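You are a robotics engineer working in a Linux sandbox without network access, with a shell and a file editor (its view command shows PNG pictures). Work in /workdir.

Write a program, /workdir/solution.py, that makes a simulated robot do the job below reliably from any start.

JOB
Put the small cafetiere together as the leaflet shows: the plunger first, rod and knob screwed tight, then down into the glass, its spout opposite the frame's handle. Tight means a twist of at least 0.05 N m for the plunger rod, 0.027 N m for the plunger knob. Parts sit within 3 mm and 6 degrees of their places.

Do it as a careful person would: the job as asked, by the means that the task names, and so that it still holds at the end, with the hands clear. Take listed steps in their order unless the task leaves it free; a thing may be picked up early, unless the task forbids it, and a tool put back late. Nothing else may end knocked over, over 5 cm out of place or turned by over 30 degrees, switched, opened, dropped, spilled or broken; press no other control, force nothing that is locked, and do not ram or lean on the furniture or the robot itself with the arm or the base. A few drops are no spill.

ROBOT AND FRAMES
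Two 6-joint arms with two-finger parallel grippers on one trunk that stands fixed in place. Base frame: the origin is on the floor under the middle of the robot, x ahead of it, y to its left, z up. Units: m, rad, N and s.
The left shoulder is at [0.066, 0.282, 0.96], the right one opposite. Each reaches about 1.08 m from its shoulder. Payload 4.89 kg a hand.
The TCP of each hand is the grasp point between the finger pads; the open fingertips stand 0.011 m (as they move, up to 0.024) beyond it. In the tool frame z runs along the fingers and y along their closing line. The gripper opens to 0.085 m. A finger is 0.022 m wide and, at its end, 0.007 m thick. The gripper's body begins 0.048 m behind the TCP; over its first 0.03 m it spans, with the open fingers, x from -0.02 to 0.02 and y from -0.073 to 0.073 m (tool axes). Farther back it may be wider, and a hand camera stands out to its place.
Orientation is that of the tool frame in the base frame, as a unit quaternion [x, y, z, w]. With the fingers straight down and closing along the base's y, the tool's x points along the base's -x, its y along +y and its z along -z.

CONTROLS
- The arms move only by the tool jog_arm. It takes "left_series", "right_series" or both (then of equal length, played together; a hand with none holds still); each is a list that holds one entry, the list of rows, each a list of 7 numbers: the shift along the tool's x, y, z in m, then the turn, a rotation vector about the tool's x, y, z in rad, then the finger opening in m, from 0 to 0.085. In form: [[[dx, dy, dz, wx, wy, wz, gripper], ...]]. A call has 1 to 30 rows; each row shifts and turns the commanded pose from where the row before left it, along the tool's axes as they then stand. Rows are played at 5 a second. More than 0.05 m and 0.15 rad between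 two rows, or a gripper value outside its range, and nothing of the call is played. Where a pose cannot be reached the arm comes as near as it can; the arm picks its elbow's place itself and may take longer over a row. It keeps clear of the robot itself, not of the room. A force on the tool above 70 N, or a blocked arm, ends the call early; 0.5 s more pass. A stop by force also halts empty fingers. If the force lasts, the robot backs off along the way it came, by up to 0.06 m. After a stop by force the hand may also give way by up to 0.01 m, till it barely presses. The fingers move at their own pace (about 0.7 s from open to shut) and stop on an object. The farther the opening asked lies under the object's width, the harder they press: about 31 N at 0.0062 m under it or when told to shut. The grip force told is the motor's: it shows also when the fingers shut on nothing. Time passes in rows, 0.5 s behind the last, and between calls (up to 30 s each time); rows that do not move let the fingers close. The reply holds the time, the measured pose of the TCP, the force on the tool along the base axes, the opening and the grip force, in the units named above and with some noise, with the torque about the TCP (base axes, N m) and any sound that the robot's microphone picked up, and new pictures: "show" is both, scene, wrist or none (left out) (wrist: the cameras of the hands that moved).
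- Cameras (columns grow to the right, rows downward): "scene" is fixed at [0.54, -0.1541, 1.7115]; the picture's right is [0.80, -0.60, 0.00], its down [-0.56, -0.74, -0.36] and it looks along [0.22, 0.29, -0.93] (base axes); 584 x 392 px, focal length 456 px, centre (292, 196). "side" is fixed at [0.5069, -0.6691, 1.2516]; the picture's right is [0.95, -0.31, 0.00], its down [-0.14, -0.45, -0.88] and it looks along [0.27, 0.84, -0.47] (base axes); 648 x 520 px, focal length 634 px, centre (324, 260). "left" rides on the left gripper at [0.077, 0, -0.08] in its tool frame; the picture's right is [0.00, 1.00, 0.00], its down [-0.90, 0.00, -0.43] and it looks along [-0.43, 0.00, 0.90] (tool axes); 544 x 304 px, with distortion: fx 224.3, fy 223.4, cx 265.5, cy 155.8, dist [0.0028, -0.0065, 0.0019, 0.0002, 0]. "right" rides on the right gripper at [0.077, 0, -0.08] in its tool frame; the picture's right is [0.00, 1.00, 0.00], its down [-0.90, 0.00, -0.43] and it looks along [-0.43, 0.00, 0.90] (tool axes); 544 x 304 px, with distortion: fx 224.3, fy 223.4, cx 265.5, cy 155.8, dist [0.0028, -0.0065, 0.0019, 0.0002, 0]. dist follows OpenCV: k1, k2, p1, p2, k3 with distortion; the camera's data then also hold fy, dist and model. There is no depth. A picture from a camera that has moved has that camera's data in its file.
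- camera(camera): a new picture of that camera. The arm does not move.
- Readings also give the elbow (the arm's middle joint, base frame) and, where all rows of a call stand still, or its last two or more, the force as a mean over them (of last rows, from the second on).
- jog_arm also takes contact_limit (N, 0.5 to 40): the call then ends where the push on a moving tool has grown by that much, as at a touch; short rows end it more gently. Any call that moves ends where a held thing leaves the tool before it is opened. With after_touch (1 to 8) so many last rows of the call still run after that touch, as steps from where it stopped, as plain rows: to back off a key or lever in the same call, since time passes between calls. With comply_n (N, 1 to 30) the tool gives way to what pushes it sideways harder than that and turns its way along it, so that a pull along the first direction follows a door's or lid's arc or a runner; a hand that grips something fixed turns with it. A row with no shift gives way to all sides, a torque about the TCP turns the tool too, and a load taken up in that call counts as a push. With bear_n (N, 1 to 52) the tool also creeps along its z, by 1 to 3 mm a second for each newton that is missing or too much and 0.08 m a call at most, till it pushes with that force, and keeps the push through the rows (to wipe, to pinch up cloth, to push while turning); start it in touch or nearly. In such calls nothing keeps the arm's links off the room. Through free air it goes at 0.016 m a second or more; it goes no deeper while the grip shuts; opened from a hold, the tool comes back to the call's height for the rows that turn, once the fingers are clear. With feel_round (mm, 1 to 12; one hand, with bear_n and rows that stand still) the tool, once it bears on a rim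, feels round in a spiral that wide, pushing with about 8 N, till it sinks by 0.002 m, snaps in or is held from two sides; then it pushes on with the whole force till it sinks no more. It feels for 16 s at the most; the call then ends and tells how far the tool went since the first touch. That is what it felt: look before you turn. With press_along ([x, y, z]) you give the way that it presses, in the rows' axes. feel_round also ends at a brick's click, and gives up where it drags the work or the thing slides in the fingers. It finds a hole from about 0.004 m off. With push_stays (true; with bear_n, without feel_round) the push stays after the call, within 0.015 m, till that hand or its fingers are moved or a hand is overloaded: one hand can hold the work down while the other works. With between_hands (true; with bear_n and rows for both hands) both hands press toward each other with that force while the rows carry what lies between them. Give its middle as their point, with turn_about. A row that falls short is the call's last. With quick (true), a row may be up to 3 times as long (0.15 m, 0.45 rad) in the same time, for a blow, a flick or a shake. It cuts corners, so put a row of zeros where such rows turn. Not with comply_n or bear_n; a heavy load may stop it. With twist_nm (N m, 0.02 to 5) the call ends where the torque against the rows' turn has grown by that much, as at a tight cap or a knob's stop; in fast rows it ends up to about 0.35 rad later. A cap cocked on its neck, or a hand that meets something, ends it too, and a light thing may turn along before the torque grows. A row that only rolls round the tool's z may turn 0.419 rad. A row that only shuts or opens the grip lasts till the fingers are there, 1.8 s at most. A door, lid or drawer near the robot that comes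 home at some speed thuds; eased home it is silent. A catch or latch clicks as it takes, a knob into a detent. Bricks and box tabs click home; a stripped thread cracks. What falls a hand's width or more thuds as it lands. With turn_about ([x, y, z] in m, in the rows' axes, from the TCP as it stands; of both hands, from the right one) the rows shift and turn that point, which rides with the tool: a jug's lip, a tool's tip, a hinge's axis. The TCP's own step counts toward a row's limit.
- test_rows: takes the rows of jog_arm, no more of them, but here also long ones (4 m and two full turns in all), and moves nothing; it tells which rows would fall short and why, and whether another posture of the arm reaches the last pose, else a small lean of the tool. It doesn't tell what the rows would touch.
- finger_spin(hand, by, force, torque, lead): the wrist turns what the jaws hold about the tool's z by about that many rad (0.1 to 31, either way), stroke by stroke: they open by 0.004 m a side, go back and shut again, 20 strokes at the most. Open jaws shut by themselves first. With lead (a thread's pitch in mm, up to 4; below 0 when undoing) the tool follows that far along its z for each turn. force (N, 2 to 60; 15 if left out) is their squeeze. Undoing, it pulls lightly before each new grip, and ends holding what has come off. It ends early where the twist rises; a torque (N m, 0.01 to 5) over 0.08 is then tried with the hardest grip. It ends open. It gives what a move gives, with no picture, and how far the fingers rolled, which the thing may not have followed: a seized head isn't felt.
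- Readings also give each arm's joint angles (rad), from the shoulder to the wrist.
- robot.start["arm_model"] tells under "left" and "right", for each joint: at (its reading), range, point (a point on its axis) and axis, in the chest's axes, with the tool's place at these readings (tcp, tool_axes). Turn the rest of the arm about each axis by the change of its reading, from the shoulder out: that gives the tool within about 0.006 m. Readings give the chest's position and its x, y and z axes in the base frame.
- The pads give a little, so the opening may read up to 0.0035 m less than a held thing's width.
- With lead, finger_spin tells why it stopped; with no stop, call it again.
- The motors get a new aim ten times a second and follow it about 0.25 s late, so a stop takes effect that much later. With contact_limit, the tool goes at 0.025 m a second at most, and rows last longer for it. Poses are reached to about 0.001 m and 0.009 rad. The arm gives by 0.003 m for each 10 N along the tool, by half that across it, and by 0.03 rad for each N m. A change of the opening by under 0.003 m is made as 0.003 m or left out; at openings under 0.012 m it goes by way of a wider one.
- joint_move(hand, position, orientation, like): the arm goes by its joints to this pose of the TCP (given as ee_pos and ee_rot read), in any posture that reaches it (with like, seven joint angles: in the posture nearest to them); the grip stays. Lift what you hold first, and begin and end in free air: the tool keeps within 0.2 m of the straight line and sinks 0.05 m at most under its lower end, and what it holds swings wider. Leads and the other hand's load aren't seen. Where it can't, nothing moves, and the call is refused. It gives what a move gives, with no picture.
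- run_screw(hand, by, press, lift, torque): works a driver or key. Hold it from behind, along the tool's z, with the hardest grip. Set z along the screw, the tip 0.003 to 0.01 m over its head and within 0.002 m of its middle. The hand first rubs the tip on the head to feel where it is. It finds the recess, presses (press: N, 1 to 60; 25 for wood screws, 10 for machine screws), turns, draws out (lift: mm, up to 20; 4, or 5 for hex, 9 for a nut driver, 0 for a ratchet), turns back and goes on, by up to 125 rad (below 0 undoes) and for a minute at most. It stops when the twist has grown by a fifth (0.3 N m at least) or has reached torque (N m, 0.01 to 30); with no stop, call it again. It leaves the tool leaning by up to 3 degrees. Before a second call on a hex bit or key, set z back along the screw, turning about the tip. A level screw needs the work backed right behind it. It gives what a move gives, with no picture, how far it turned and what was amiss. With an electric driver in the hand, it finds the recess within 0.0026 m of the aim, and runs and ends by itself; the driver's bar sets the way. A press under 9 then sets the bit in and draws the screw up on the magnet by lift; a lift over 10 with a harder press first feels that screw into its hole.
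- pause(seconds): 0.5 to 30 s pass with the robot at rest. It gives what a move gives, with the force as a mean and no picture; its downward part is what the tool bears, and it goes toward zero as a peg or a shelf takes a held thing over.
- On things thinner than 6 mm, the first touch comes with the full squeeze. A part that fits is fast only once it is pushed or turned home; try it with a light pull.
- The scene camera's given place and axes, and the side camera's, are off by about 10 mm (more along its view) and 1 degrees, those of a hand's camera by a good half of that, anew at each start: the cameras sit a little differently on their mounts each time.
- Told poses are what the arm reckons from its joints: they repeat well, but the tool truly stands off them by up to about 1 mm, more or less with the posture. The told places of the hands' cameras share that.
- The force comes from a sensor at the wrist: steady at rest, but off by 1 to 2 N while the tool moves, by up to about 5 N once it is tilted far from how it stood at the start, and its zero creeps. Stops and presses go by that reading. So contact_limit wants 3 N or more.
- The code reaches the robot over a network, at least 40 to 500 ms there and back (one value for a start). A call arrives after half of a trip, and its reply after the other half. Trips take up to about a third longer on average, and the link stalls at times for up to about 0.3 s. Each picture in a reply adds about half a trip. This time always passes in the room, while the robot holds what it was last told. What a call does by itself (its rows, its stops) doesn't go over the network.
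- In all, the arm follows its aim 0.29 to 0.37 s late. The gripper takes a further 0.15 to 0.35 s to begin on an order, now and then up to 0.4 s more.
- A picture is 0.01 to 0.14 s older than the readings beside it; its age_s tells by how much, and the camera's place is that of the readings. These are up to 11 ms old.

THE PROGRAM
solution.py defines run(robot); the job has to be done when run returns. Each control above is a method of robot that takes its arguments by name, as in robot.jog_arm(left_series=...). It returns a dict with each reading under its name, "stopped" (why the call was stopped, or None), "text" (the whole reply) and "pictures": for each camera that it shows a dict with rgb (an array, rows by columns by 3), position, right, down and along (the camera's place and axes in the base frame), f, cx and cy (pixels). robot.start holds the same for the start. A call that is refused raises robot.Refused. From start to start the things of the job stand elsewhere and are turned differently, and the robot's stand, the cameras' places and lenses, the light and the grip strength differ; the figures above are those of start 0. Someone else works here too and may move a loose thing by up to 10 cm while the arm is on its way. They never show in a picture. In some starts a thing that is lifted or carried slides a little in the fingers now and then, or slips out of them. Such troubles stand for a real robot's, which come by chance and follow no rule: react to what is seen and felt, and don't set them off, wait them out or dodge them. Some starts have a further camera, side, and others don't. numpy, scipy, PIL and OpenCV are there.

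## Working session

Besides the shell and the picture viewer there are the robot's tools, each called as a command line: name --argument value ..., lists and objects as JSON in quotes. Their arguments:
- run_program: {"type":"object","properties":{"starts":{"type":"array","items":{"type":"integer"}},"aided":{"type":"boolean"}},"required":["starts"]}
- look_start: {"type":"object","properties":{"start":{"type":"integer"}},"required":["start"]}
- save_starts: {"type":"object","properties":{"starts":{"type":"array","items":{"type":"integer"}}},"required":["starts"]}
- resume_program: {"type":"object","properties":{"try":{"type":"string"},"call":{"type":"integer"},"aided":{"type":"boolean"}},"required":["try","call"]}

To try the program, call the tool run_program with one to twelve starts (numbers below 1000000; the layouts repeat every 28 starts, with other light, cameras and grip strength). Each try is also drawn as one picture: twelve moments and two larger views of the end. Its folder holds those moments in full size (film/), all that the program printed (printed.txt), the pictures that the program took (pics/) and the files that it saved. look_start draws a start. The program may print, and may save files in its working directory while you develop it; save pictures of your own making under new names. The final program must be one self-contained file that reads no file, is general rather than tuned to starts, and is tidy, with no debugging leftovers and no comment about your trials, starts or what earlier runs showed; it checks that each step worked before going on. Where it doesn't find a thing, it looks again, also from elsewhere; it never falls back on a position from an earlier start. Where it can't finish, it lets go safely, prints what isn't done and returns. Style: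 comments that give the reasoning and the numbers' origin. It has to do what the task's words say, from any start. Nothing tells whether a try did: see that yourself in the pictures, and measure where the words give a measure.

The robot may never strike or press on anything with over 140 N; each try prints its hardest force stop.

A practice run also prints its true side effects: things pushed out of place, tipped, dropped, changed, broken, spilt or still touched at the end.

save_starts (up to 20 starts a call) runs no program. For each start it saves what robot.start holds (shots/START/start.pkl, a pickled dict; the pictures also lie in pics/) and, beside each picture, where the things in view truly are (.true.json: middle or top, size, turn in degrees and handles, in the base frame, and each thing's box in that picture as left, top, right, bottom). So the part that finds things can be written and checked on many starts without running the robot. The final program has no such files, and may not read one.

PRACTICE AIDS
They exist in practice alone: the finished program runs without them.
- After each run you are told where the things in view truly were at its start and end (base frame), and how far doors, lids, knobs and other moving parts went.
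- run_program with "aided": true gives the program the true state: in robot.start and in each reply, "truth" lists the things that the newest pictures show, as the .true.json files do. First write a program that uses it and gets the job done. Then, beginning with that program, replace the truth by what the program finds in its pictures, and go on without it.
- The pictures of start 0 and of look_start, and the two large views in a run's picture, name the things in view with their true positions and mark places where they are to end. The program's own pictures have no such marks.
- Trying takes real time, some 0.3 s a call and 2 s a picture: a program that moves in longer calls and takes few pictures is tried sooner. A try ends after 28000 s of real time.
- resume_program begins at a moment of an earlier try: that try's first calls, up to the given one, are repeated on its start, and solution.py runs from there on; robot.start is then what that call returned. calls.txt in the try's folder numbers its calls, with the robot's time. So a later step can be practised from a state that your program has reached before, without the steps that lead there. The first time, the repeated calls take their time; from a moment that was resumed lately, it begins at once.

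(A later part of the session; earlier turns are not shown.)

View /workdir/view/a.png

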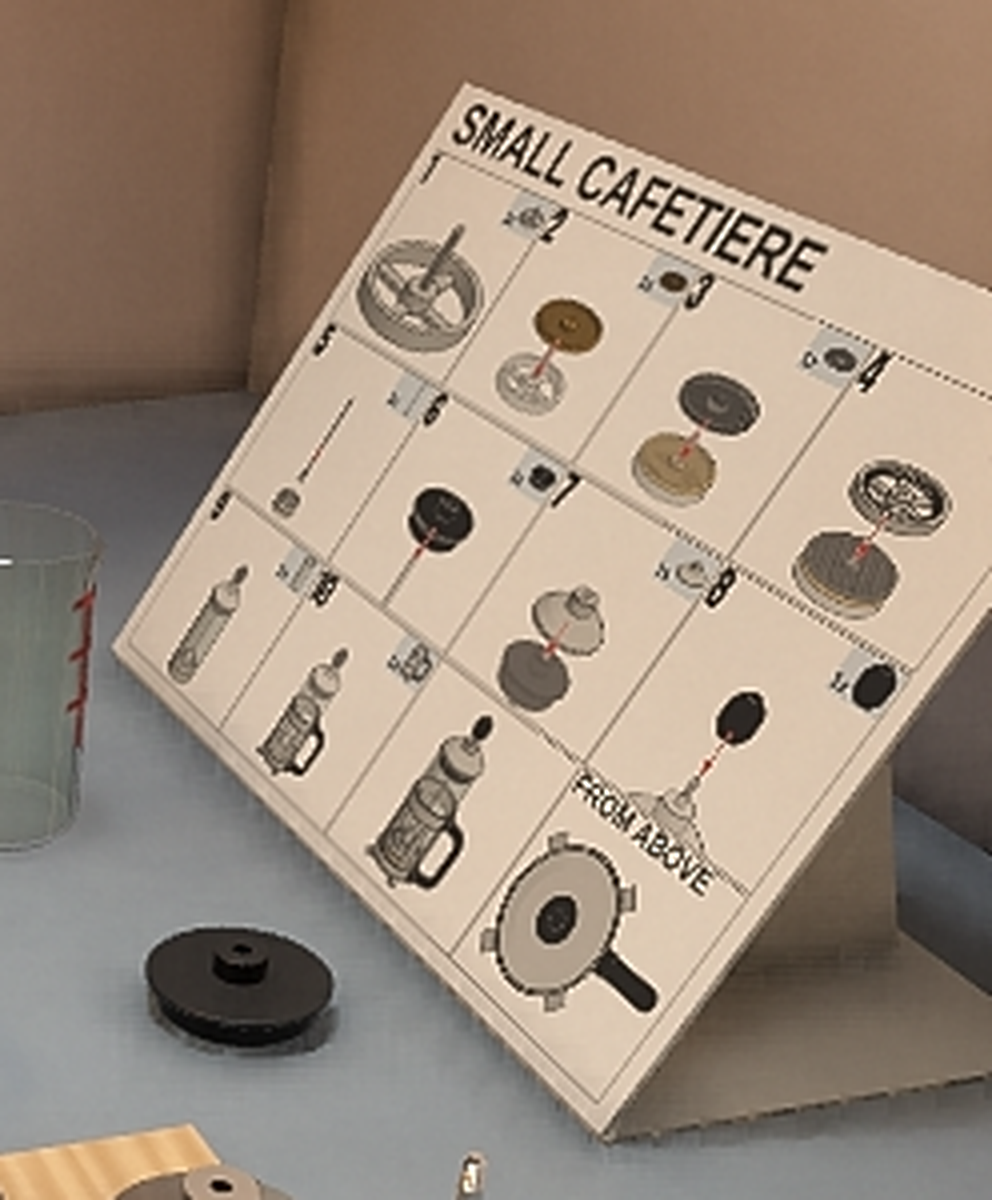

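View /workdir/view/b.png

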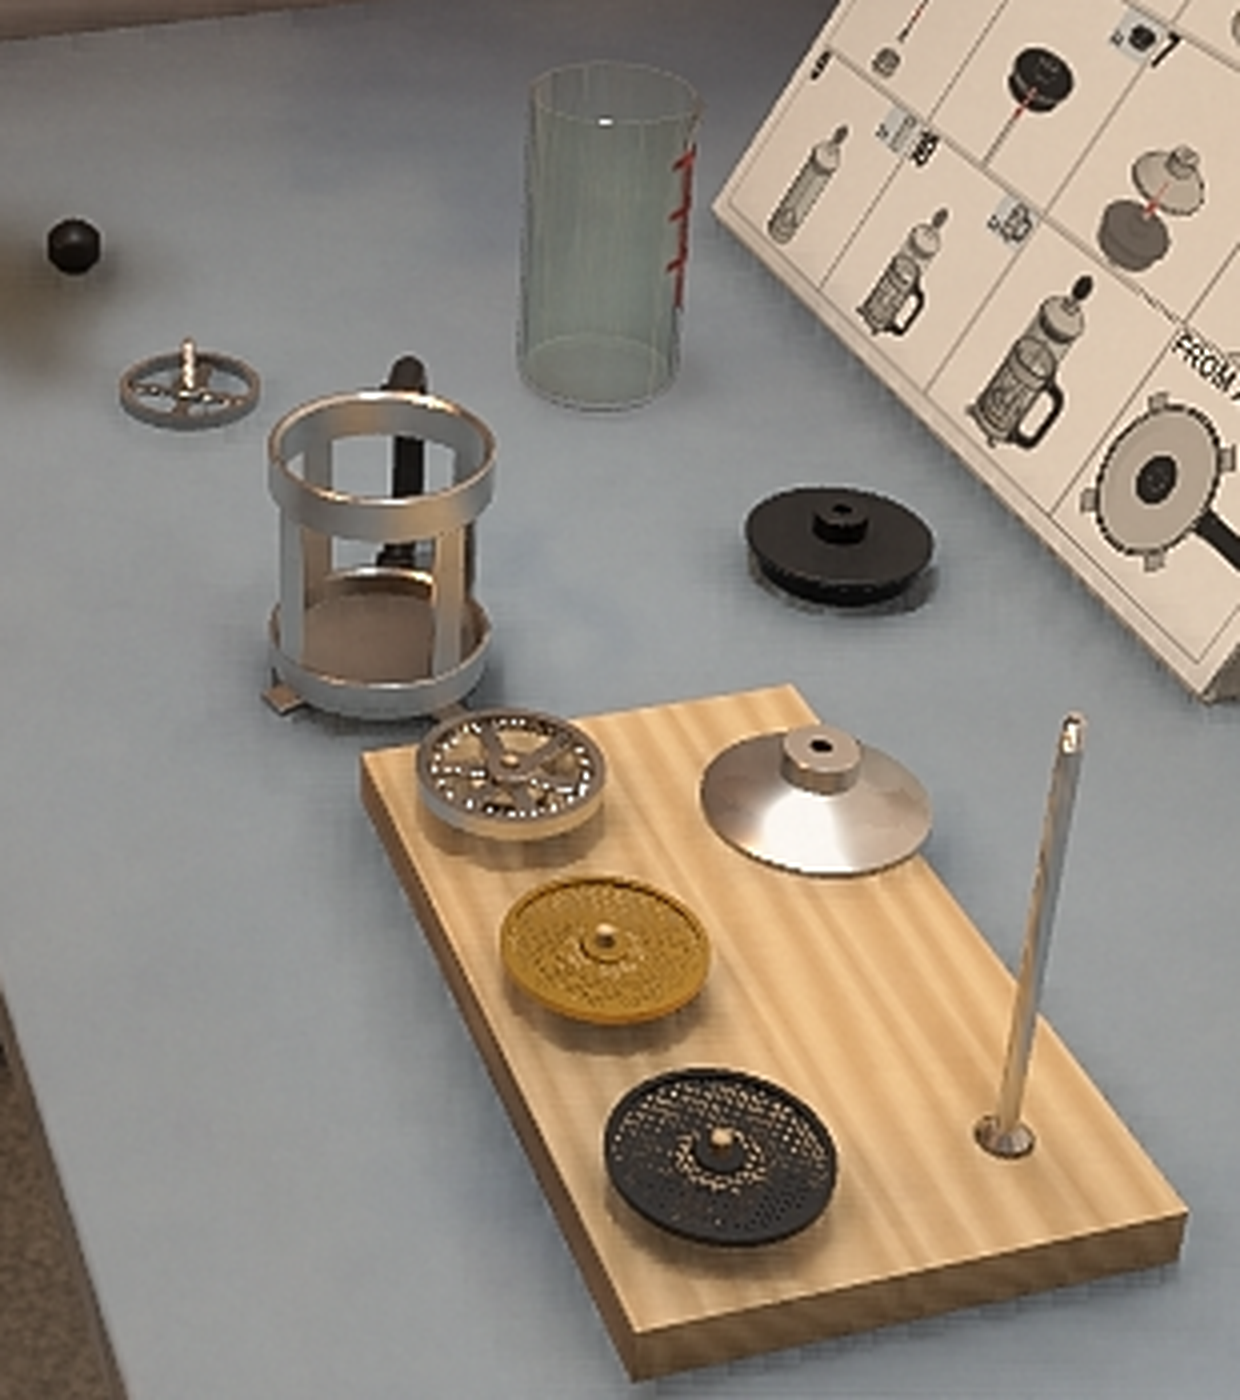

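```bash
cd /workdir; cat > tools/mont.py <<'E'
import sys
from PIL import Image, ImageDraw
out=sys.argv[1]; cols=int(sys.argv[2]); s=float(sys.argv[3]); fs=sys.argv[4:]
ims=[Image.open(f).convert('RGB') for f in fs]
w=int(max(i.width for i in ims)*s); h=int(max(i.height for i in ims)*s)
rows=(len(ims)+cols-1)//cols
M=Image.new('RGB',(w*cols,h*rows))
for k,(i,f) in enumerate(zip(ims,fs)):
    i=i.resize((int(i.width*s),int(i.height*s)),Image.LANCZOS)
    ImageDraw.Draw(i).text((3,3),f[-32:],fill=(255,255,0))
    M.paste(i,((k%cols)*w,(k//cols)*h))
M.save(out)
E
python3 tools/mont.py view/a.png 3 1 shots/{1,2,3,4,5,6,7,8,9}/pics/000_scene.png
python3 tools/mont.py view/b.png 3 1 shots/{1,2,3,4,5,6}/pics/000_side.png
```

```text
(no output)
```

View /workdir/view/a.png

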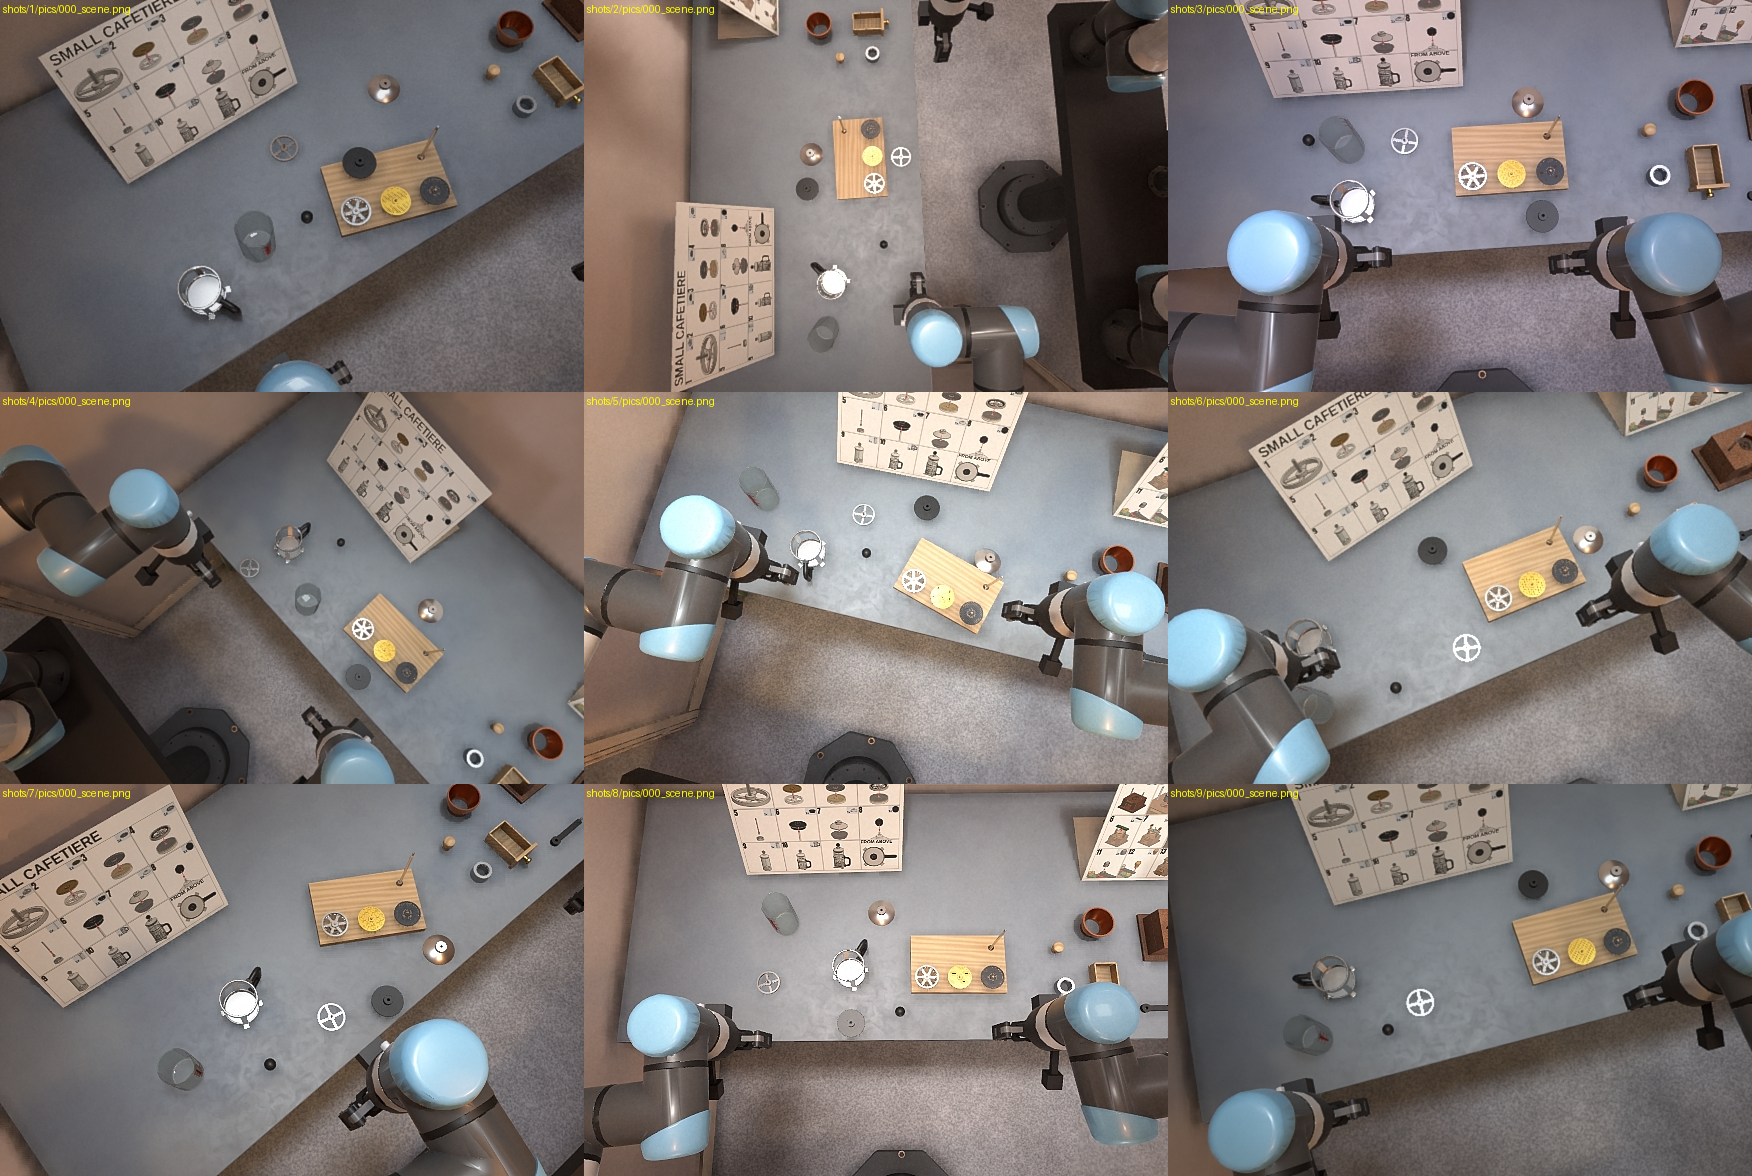

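View /workdir/view/b.png

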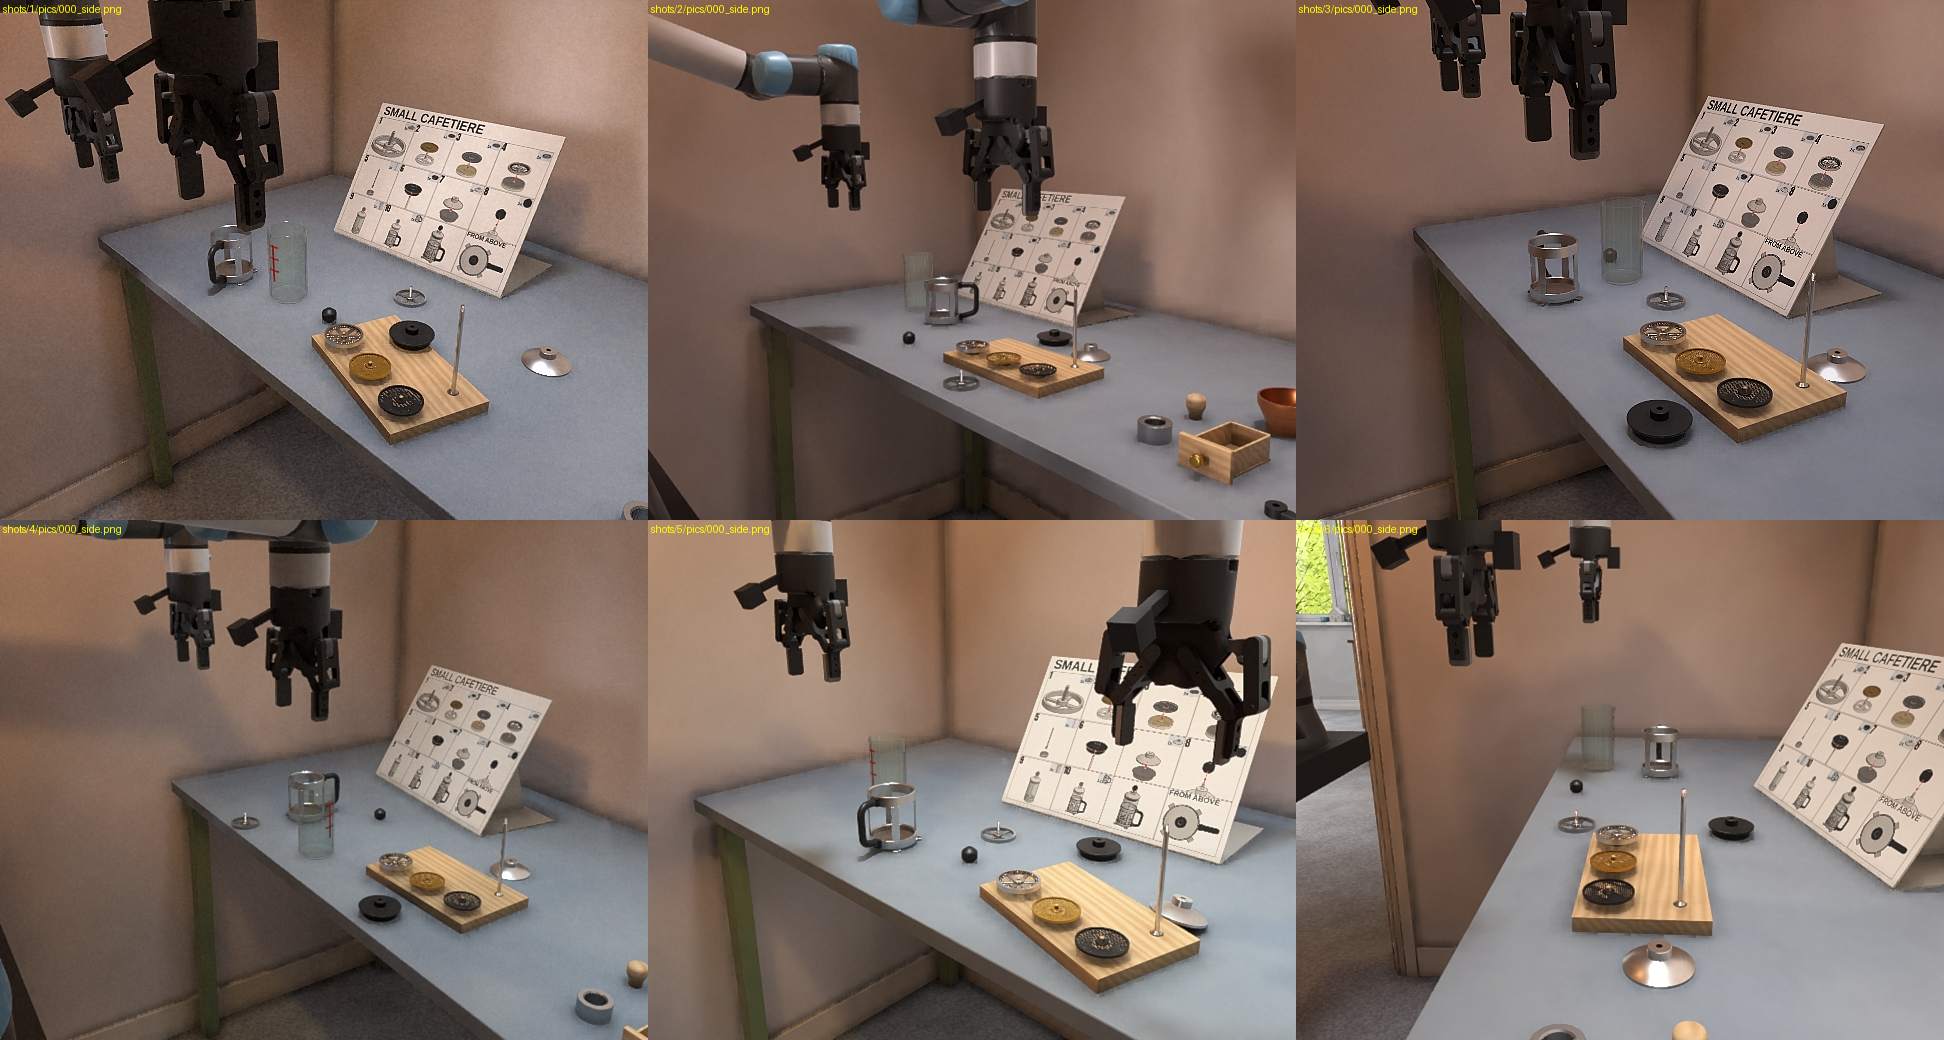

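```bash
cd /workdir; python3 - <<'E'
import json,glob,pickle
for s in range(28):
    th={}
    for f in glob.glob(f'shots/{s}/pics/*.true.json'):
        for t in json.load(open(f))['things']: th[t['name']]=t
    for n,t in th.items():
        if t['tilt']!=0 or set(t)-{'name','centre','size','yaw','tilt','foot_top_z','box'}: print(s,t)
    if s in(0,1,2,3,13): print(s,[(n,t['size']) for n,t in th.items()])
E
python3 tools/mont.py view/a.png 3 1 shots/{10,11,12,13,14,15,16,17,18}/pics/000_scene.png
python3 tools/mont.py view/b.png 3 1 shots/{19,20,21,22,23,24,25,26,27}/pics/000_scene.png
```

```text
0 [('cafetiere frame', [0.122, 0.076, 0.09]), ('cafetiere glass', [0.068, 0.068, 0.13]), ('cross plate', [0.059, 0.059, 0.027]), ('fine filter', [0.059, 0.059, 0.003]), ('coarse filter', [0.059, 0.059, 0.003]), ('spiral plate', [0.059, 0.059, 0.006]), ('lid strainer', [0.069, 0.069, 0.025]), ('domed lid', [0.071, 0.071, 0.023]), ('plunger rod', [0.013, 0.013, 0.149]), ('plunger knob', [0.025, 0.025, 0.023]), ('drying rack', [0.24, 0.15, 0.036]), ('ring burr', [0.044, 0.044, 0.024])]
1 [('cafetiere frame', [0.122, 0.076, 0.09]), ('cafetiere glass', [0.068, 0.068, 0.13]), ('cross plate', [0.059, 0.059, 0.027]), ('fine filter', [0.059, 0.059, 0.003]), ('coarse filter', [0.059, 0.059, 0.003]), ('spiral plate', [0.059, 0.059, 0.006]), ('lid strainer', [0.069, 0.069, 0.025]), ('domed lid', [0.071, 0.071, 0.023]), ('plunger rod', [0.013, 0.013, 0.149]), ('plunger knob', [0.025, 0.025, 0.023])]
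2 [('cafetiere frame', [0.122, 0.076, 0.09]), ('cafetiere glass', [0.068, 0.068, 0.13]), ('cross plate', [0.059, 0.059, 0.027]), ('fine filter', [0.059, 0.059, 0.003]), ('coarse filter', [0.059, 0.059, 0.003]), ('spiral plate', [0.059, 0.059, 0.006]), ('lid strainer', [0.069, 0.069, 0.025]), ('domed lid', [0.071, 0.071, 0.023]), ('plunger rod', [0.013, 0.013, 0.149]), ('plunger knob', [0.025, 0.025, 0.023]), ('ring burr', [0.044, 0.044, 0.024]), ('grounds drawer', [0.07, 0.112, 0.04]), ('crank knob', [0.027, 0.027, 0.035]), ('drying rack', [0.24, 0.15, 0.036])]
3 [('cafetiere frame', [0.122, 0.076, 0.09]), ('cafetiere glass', [0.068, 0.068, 0.13]), ('cross plate', [0.059, 0.059, 0.027]), ('fine filter', [0.059, 0.059, 0.003]), ('coarse filter', [0.059, 0.059, 0.003]), ('spiral plate', [0.059, 0.059, 0.006]), ('lid strainer', [0.069, 0.069, 0.025]), ('domed lid', [0.071, 0.071, 0.023]), ('plunger rod', [0.013, 0.013, 0.149]), ('plunger knob', [0.025, 0.025, 0.023]), ('drying rack', [0.24, 0.15, 0.036]), ('ring burr', [0.044, 0.044, 0.024])]
5 {'name': 'domed lid', 'centre': [0.865, -0.171, 0.76], 'size': [0.071, 0.071, 0.023], 'yaw': 157.0, 'tilt': 15, 'foot_top_z': [0.739, 0.782], 'box': [13, 197, 54, 221]}
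13 [('cafetiere frame', [0.122, 0.076, 0.09]), ('cafetiere glass', [0.068, 0.068, 0.13]), ('cross plate', [0.059, 0.059, 0.027]), ('fine filter', [0.059, 0.059, 0.003]), ('coarse filter', [0.059, 0.059, 0.003]), ('spiral plate', [0.059, 0.059, 0.006]), ('lid strainer', [0.069, 0.069, 0.025]), ('domed lid', [0.071, 0.071, 0.023]), ('plunger rod', [0.013, 0.013, 0.149]), ('plunger knob', [0.025, 0.025, 0.023])]
20 {'name': 'domed lid', 'centre': [0.922, -0.115, 0.763], 'size': [0.071, 0.071, 0.023], 'yaw': -52.0, 'tilt': 21, 'foot_top_z': [0.735, 0.792], 'box': [75, 203, 107, 223]}
21 {'name': 'lid strainer', 'centre': [0.829, -0.111, 0.755], 'size': [0.069, 0.069, 0.025], 'yaw': 96.0, 'tilt': 6, 'foot_top_z': [0.738, 0.773], 'box': [90, 169, 127, 197]}
```

View /workdir/view/a.png

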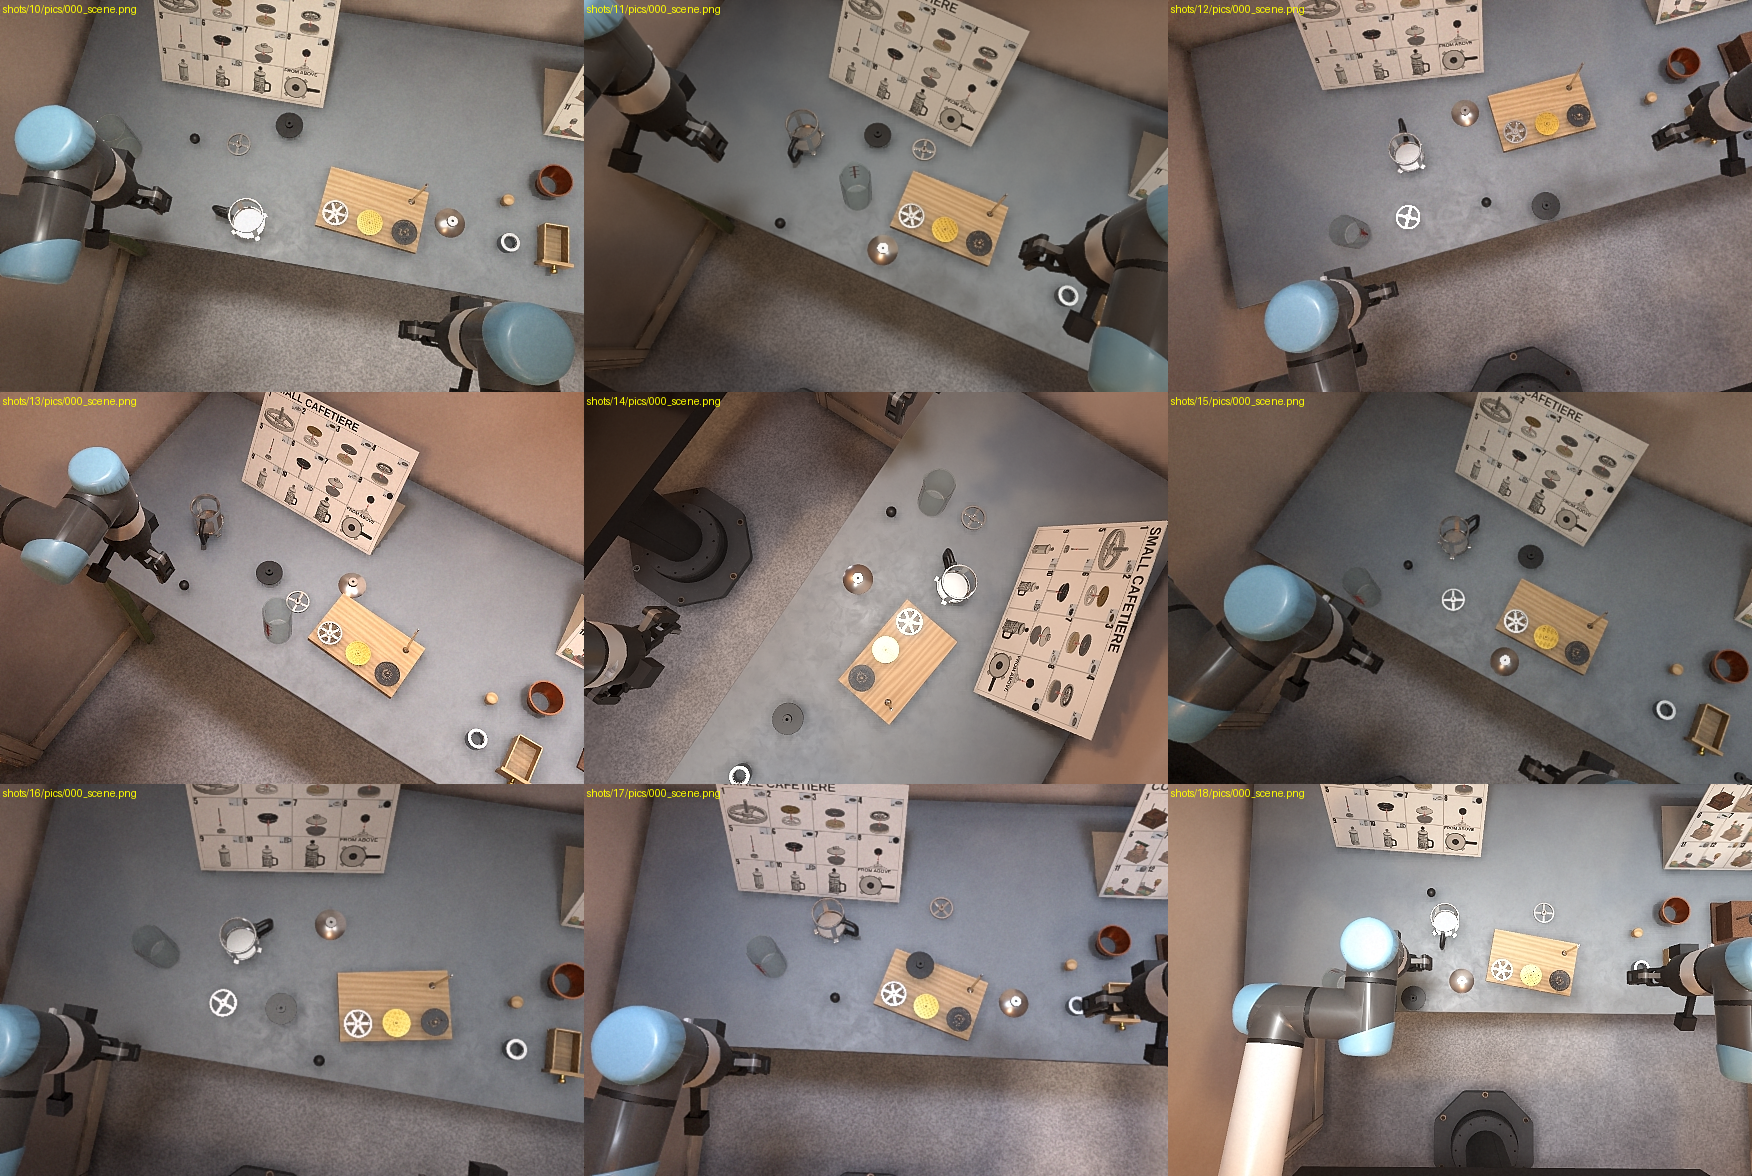

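View /workdir/view/b.png

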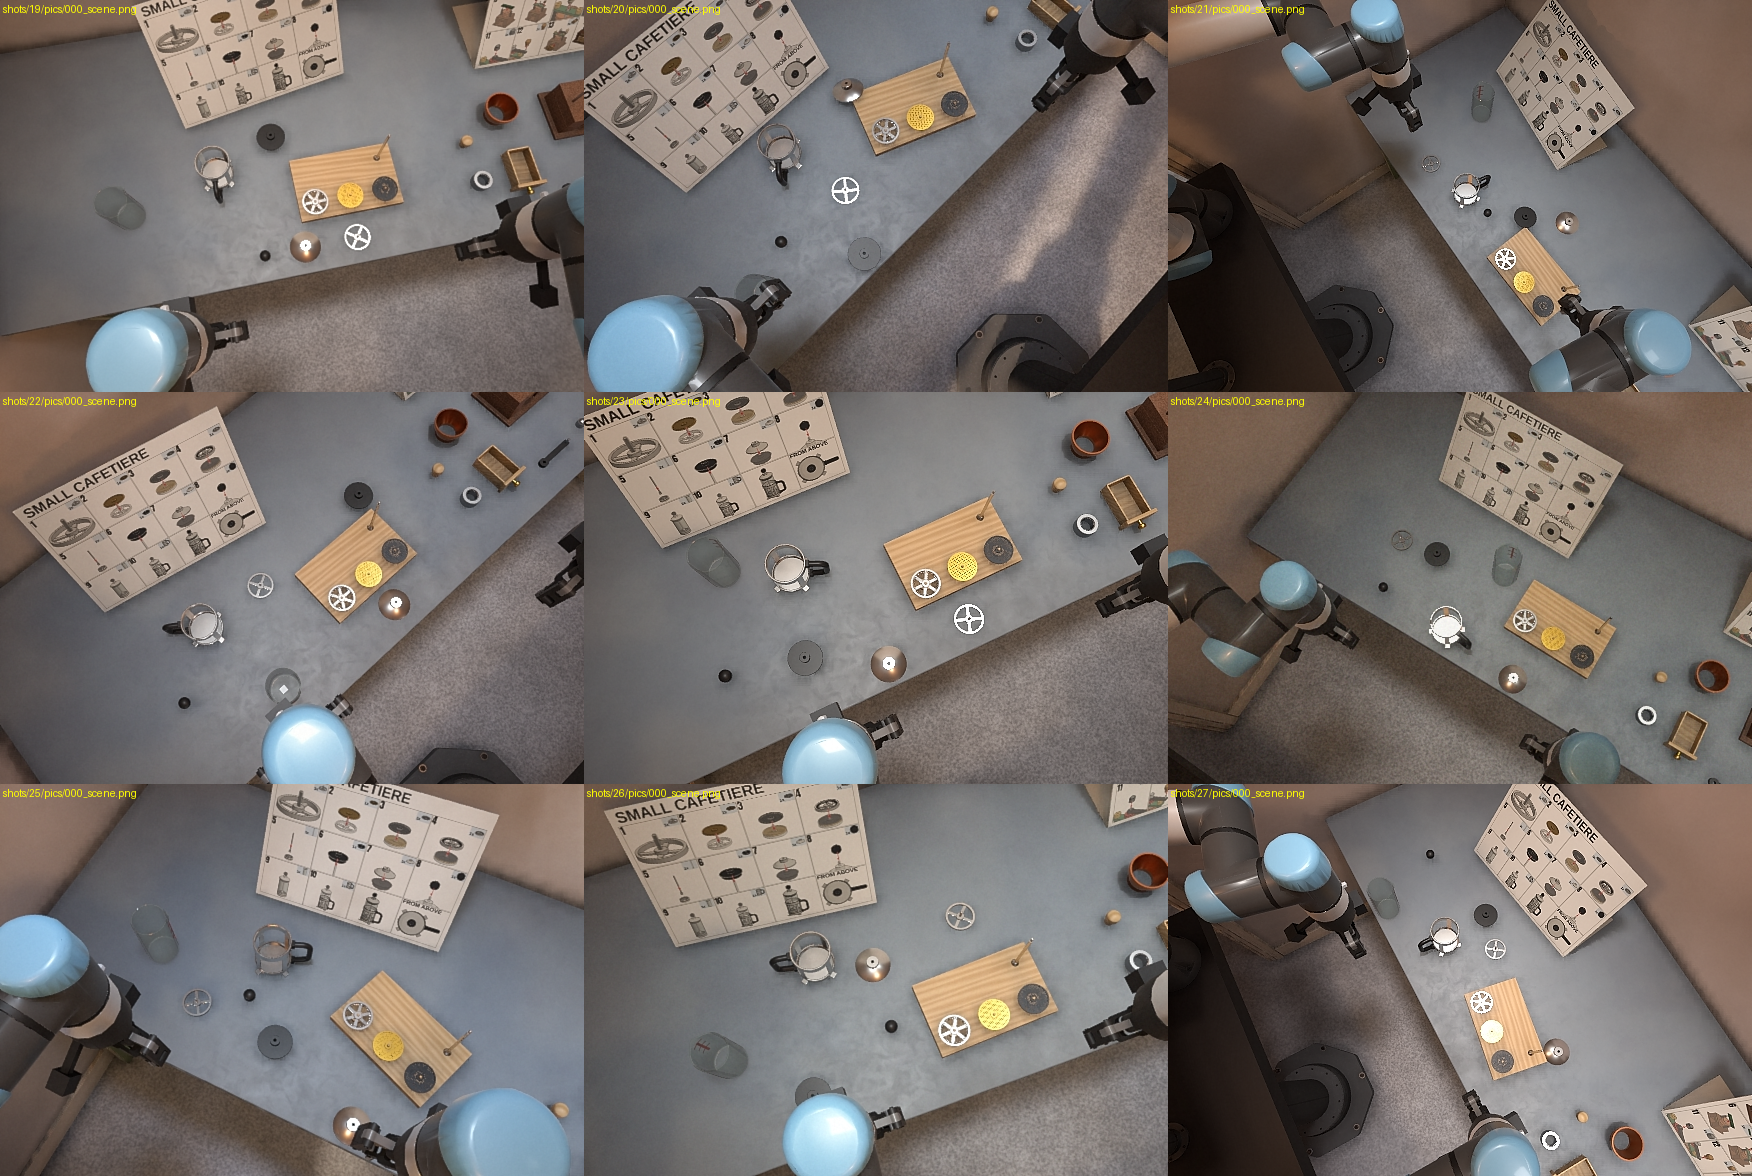

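look_start --start 20

```text
time: 0.0
left_ee_pos: [0.6406, 0.3053, 1.0931]
left_ee_rot: [0.0, 1.0, 0.0, 0.0]
left_contact_force: [0.0, 0.0, 0.0]
left_wrist_torque: [0.0, 0.0, 0.0]
left_opening: 0.0853
left_grasp_force: 0.0
left_joint angles: [-0.033, 0.206, 0.0, 1.47, 1.676, 1.571, -0.033]
left_elbow: [0.147, 0.416, 1.3762]
right_ee_pos: [0.5787, -0.2612, 1.0655]
right_ee_rot: [0.0, 1.0, 0.0, 0.0]
right_contact_force: [0.0, 0.0, 0.0]
right_wrist_torque: [0.0, 0.0, 0.0]
right_opening: 0.0853
right_grasp_force: 0.1
right_joint angles: [0.047, 0.096, 0.0, 1.667, 1.765, 1.571, 0.047]
right_elbow: [0.101, -0.4109, 1.3831]
chest position: [0.0001, 0.0001, 0.96]
chest axes: [[1.0, 0.0, 0.0], [0.0, 1.0, 0.0], [0.0, 0.0, 1.0]]
pictures: runs/003_start20/pics/000_scene.png, runs/003_start20/pics/000_right.png, runs/003_start20/pics/000_left.png, runs/003_start20/pics/000_side.png
```

```bash
cd /workdir; mkdir -p dev; cat > dev/base0.py <<'E'
import numpy as np, cv2, time, pickle, os
from scipy.spatial.transform import Rotation as Rot

def Rz(a): return Rot.from_rotvec([0,0,a]).as_matrix()
def Ry(a): return Rot.from_rotvec([0,a,0]).as_matrix()
def Rx(a): return Rot.from_rotvec([a,0,0]).as_matrix()
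DOWN=np.diag([-1.,1.,-1.])
def tool(yaw=0.,pitch=0.):
    """pitch>0: fingers lean toward the side opposite the camera"""
    return Rz(yaw)@Ry(-pitch)@DOWN
class Bot:
    def __init__(s,robot):
        s.r=robot; s.st=dict(robot.start); s.op={h:min(0.085,robot.start[h+'_opening']) for h in('left','right')}; s.n=0
    def upd(s,r):
        s.st.update(r); s.last=r; return r
    def pose(s,h): return np.array(s.st[h+'_ee_pos']),Rot.from_quat(s.st[h+'_ee_rot']).as_matrix()
    def rows(s,h,p,R,op=None,v=0.045,w=0.14,start=None):
        p0,R0=start or s.pose(h); p=np.array(p,float)
        if op is not None: s.op[h]=op
        rv=Rot.from_matrix(R0.T@R).as_rotvec()
        n=int(max(1,np.ceil(np.linalg.norm(p-p0)/v),np.ceil(np.linalg.norm(rv)/w)))
        out=[];Rc=R0
        for i in range(n):
            out.append([*(Rc.T@(p-p0)/n),*(rv/n),s.op[h]]); Rc=Rc@Rot.from_rotvec(rv/n).as_matrix()
        return [[float(x) for x in r] for r in out]
    def jog(s,h,rows,**k):
        for i in range(0,len(rows),30):
            r=s.upd(s.r.jog_arm(**{h+'_series':[rows[i:i+30]]},**k))
            if r['stopped']: print('stopped',r['stopped']); break
        return r
    def go(s,h,p,R,op=None,v=0.045,w=0.14,**k):
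        return s.jog(h,s.rows(h,p,R,op,v,w),**k)
    def grip(s,h,op):
        s.op[h]=op; return s.jog(h,[[0,0,0,0,0,0,op]])
    def pic(s,c):
        r=s.upd(s.r.camera(camera=c)); return r['pictures'][c]
    def rep(s,h,tag=''):
        p,R=s.pose(h); print(tag,'t',s.st['time'],h,p,np.round(R[:,2],4),'F',s.st[h+'_contact_force'],'T',s.st[h+'_wrist_torque'],'op',s.st[h+'_opening'],'gf',s.st[h+'_grasp_force'])
def truth(r):
    return r.get('truth')
E
cat > dev/e1.py <<'E'
def run(robot):
    b=Bot(robot)
    print(robot.start['truth'])
    print([a for a in dir(robot) if not a.startswith('_')])
    r=b.go('left',[0.80,0.25,1.05],tool(0,0.6)); print(r['text']); print({k:v for k,v in r.items() if k not in('text','pictures')})
    b.pic('left')
    b.go('left',[0.95,0.22,1.0],tool(0,0.6)); b.rep('left'); b.pic('left')
    b.go('left',[0.98,0.28,0.95],tool(0,0.6)); b.rep('left'); b.pic('left')
    b.go('left',[0.98,0.28,0.90],tool(0,0.3)); b.rep('left'); b.pic('left')
    b.go('left',[0.98,0.33,0.85],tool(0,0.3)); b.rep('left'); b.pic('left')
    b.go('left',[0.95,0.33,1.0],tool(0,0.3)); 
    b.go('left',[0.74,0.239,0.9],tool(0,0)); b.rep('left'); b.pic('left')
    b.go('left',[0.74,0.239,0.8],tool(0,0)); b.rep('left'); b.pic('left')
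    b.go('left',[0.74,0.239,0.765],tool(0,0)); b.rep('left'); r=b.pic('left'); print(b.last['text']); print(b.last.get('truth'))
    b.go('left',[0.722,0.378,0.8],tool(0,0)); b.rep('left'); b.pic('left')
    b.go('left',[0.7,0.378,1.0],tool(0,0))
    b.go('right',[0.75,-0.164,0.95],tool(0,0)); b.rep('right'); b.pic('right')
    for y in(-0.246,-0.164,-0.082):
        b.go('right',[0.75,y,0.80],tool(0,0)); b.rep('right'); b.pic('right')
    b.go('right',[0.75,-0.1,0.95],tool(0,0))
    b.go('right',[0.827,-0.252,0.95],tool(0,0))
    b.go('right',[0.827,-0.252,0.90],tool(0,0)); b.rep('right'); b.pic('right')
    b.go('right',[0.827,-0.252,0.95],tool(0,0))
    b.go('right',[0.846,-0.111,0.95],tool(0,0))
    b.go('right',[0.846,-0.111,0.82],tool(0,0)); b.rep('right'); b.pic('right')
    b.go('right',[0.846,-0.111,0.95],tool(0,0))
    b.go('right',[0.76,0.03,0.95],tool(0,0))
    b.go('right',[0.76,0.03,0.87],tool(0,0)); b.rep('right'); b.pic('right')
    b.go('right',[0.6,-0.3,1.0],tool(0,0))
    b.go('left',[0.909,0.203,0.97],tool(0,0)); b.rep('left'); b.pic('left')
    b.go('left',[0.909,0.203,0.89],tool(0,0)); b.rep('left'); b.pic('left')
    r=robot.test_rows(left_series=[[[-0.1,0,0,0,0,0,0.085]]]); print(r)
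E
cat dev/base0.py dev/e1.py > solution.py
```

```text
(no output)
```

run_program --starts '[0]' --aided true

```text
start 0: the program ran to its end; ended at 40 s after 46 calls; force stops 0; side effects: none; picture: runs/004_start0/film.png
truly, at the start (base frame, m): cafetiere frame middle [0.76, 0.047, 0.785], turned 63.0 degrees; cafetiere glass middle [0.909, 0.203, 0.805], turned 132.0 degrees; cross plate middle [0.74, 0.239, 0.753], turned 58.0 degrees; fine filter middle [0.751, -0.164, 0.769], turned 87.0 degrees; coarse filter middle [0.747, -0.246, 0.769], turned 87.0 degrees; spiral plate middle [0.755, -0.082, 0.771], turned 87.0 degrees; lid strainer middle [0.934, 0.037, 0.752], turned -27.0 degrees; domed lid middle [0.846, -0.111, 0.769], turned -2.0 degrees; plunger rod middle [0.827, -0.252, 0.818], turned 87.0 degrees; plunger knob middle [0.722, 0.378, 0.751], turned -76.0 degrees; drying rack middle [0.789, -0.166, 0.758], turned -93.0 degrees; ring burr middle [0.72, -0.44, 0.752], turned 90.0 degrees
truly, at the end (base frame, m): cafetiere frame middle [0.76, 0.047, 0.785], turned 63.0 degrees; cafetiere glass middle [0.909, 0.203, 0.805], turned 132.0 degrees; cross plate middle [0.738, 0.248, 0.753], turned 58.0 degrees; fine filter middle [0.751, -0.164, 0.769], turned 87.0 degrees; coarse filter middle [0.747, -0.246, 0.769], turned 87.0 degrees; spiral plate middle [0.755, -0.082, 0.771], turned 87.0 degrees; lid strainer middle [0.934, 0.037, 0.752], turned -27.0 degrees; domed lid middle [0.846, -0.111, 0.769], turned -2.0 degrees; plunger rod middle [0.827, -0.252, 0.818], turned 87.0 degrees; plunger knob middle [0.722, 0.378, 0.751], turned -76.0 degrees; leaflet middle [1.115, 0.124, 0.873], turned -93.0 degrees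; ring burr middle [0.72, -0.44, 0.752], turned 90.0 degrees; drying rack middle [0.789, -0.166, 0.758], turned -93.0 degrees; crank knob middle [0.82, -0.43, 0.757], turned 90.0 degrees; grounds drawer middle [0.721, -0.54, 0.76], turned -90.0 degrees; bean hopper middle [0.88, -0.53, 0.763], turned 90.0 degrees
0.0, 0.01, -0.01] op 0.0853 gf 0.1
 t 34.5 right [0.7608 0.0299 0.8702] [ 0.002   0.01   -0.9999] F [0.2, -0.1, 0.5] T [0.01, 0.01, -0.04] op 0.0853 gf 0.0
 t 39.1 left [0.9087 0.2026 0.9689] [-0.004  0.006 -1.   ] F [-0.8, 0.5, 0.2] T [-0.11, -0.12, 0.01] op 0.0853 gf 0.0
 t 40.3 left [0.9084 0.2036 0.8904] [ 0.    -0.004 -1.   ] F [0.1, 0.3, 0.4] T [-0.05, 0.01, 0.02] op 0.0853 gf 0.0
{'stopped': None, 'text': 'left hand would fall short: row 1 (row 1: joint 3 at its end (1 is at the shoulder); short by 0.065 m and 0.0 rad; no clear posture reaches the last pose from here)', 'left hand would fall short': 'row 1 (row 1: joint 3 at its end (1 is at the shoulder); short by 0.065 m and 0.0 rad; no clear posture reaches the last pose from here)', 'truth': [{'name': 'cafetiere frame', 'centre': [0.76, 0.047, 0.785], 'size': [0.122, 0.076, 0.09], 'yaw': 63.0, 'tilt': 0, 'foot_top_z': [0.74, 0.83]}, {'name': 'cafetiere glass', 'centre': [0.909, 0.203, 0.805], 'size': [0.068, 0.068, 0.13], 'yaw': 132.0, 'tilt': 0, 'foot_top_z': [0.74, 0.87]}, {'name': 'cross plate', 'centre': [0.738, 0.248, 0.753], 'size': [0.059, 0.059, 0.027], 'yaw': 58.0, 'tilt': 0, 'foot_top_z': [0.74, 0.767]}, {'name': 'fine filter', 'centre': [0.751, -0.164, 0.769], 'size': [0.059, 0.059, 0.003], 'yaw': 87.0, 'tilt': 0, 'foot_top_z': [0.768, 0.771]}, {'name': 'coarse filter', 'centre': [0.747, -0.246, 0.769], 'size': [0.059, 0.059, 0.003], 'yaw': 87.0, 'tilt': 0, 'foot_top_z': [0.768, 0.771]}, {'name':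 'spiral plate', 'centre': [0.755, -0.082, 0.771], 'size': [0.059, 0.059, 0.006], 'yaw': 87.0, 'tilt': 0, 'foot_top_z': [0.768, 0.774]}, {'name': 'lid strainer', 'centre': [0.934, 0.037, 0.752], 'size': [0.069, 0.069, 0.025], 'yaw': -27.0, 'tilt': 0, 'foot_top_z': [0.74, 0.765]}, {'name': 'domed lid', 'centre': [0.846, -0.111, 0.769], 'size': [0.071, 0.071, 0.023], 'yaw': -2.0, 'tilt': 0, 'foot_top_z': [0.758, 0.781]}, {'name': 'plunger rod', 'centre': [0.827, -0.252, 0.818], 'size': [0.013, 0.013, 0.149], 'yaw': 87.0, 'tilt': 0, 'foot_top_z': [0.744, 0.893]}, {'name': 'plunger knob', 'centre': [0.722, 0.378, 0.751], 'size': [0.025, 0.025, 0.023], 'yaw': -76.0, 'tilt': 0, 'foot_top_z': [0.74, 0.763]}, {'name': 'leaflet', 'centre': [1.115, 0.124, 0.873], 'size': [0.42, 0.193, 0.265], 'yaw': -93.0, 'tilt': 0, 'foot_top_z': [0.74, 1.005]}, {'name': 'drying rack', 'centre': [0.789, -0.166, 0.758], 'size': [0.24, 0.15, 0.036], 'yaw': -93.0, 'tilt': 0, 'foot_top_z': [0.74, 0.776]}], 'pictures': {}}
```

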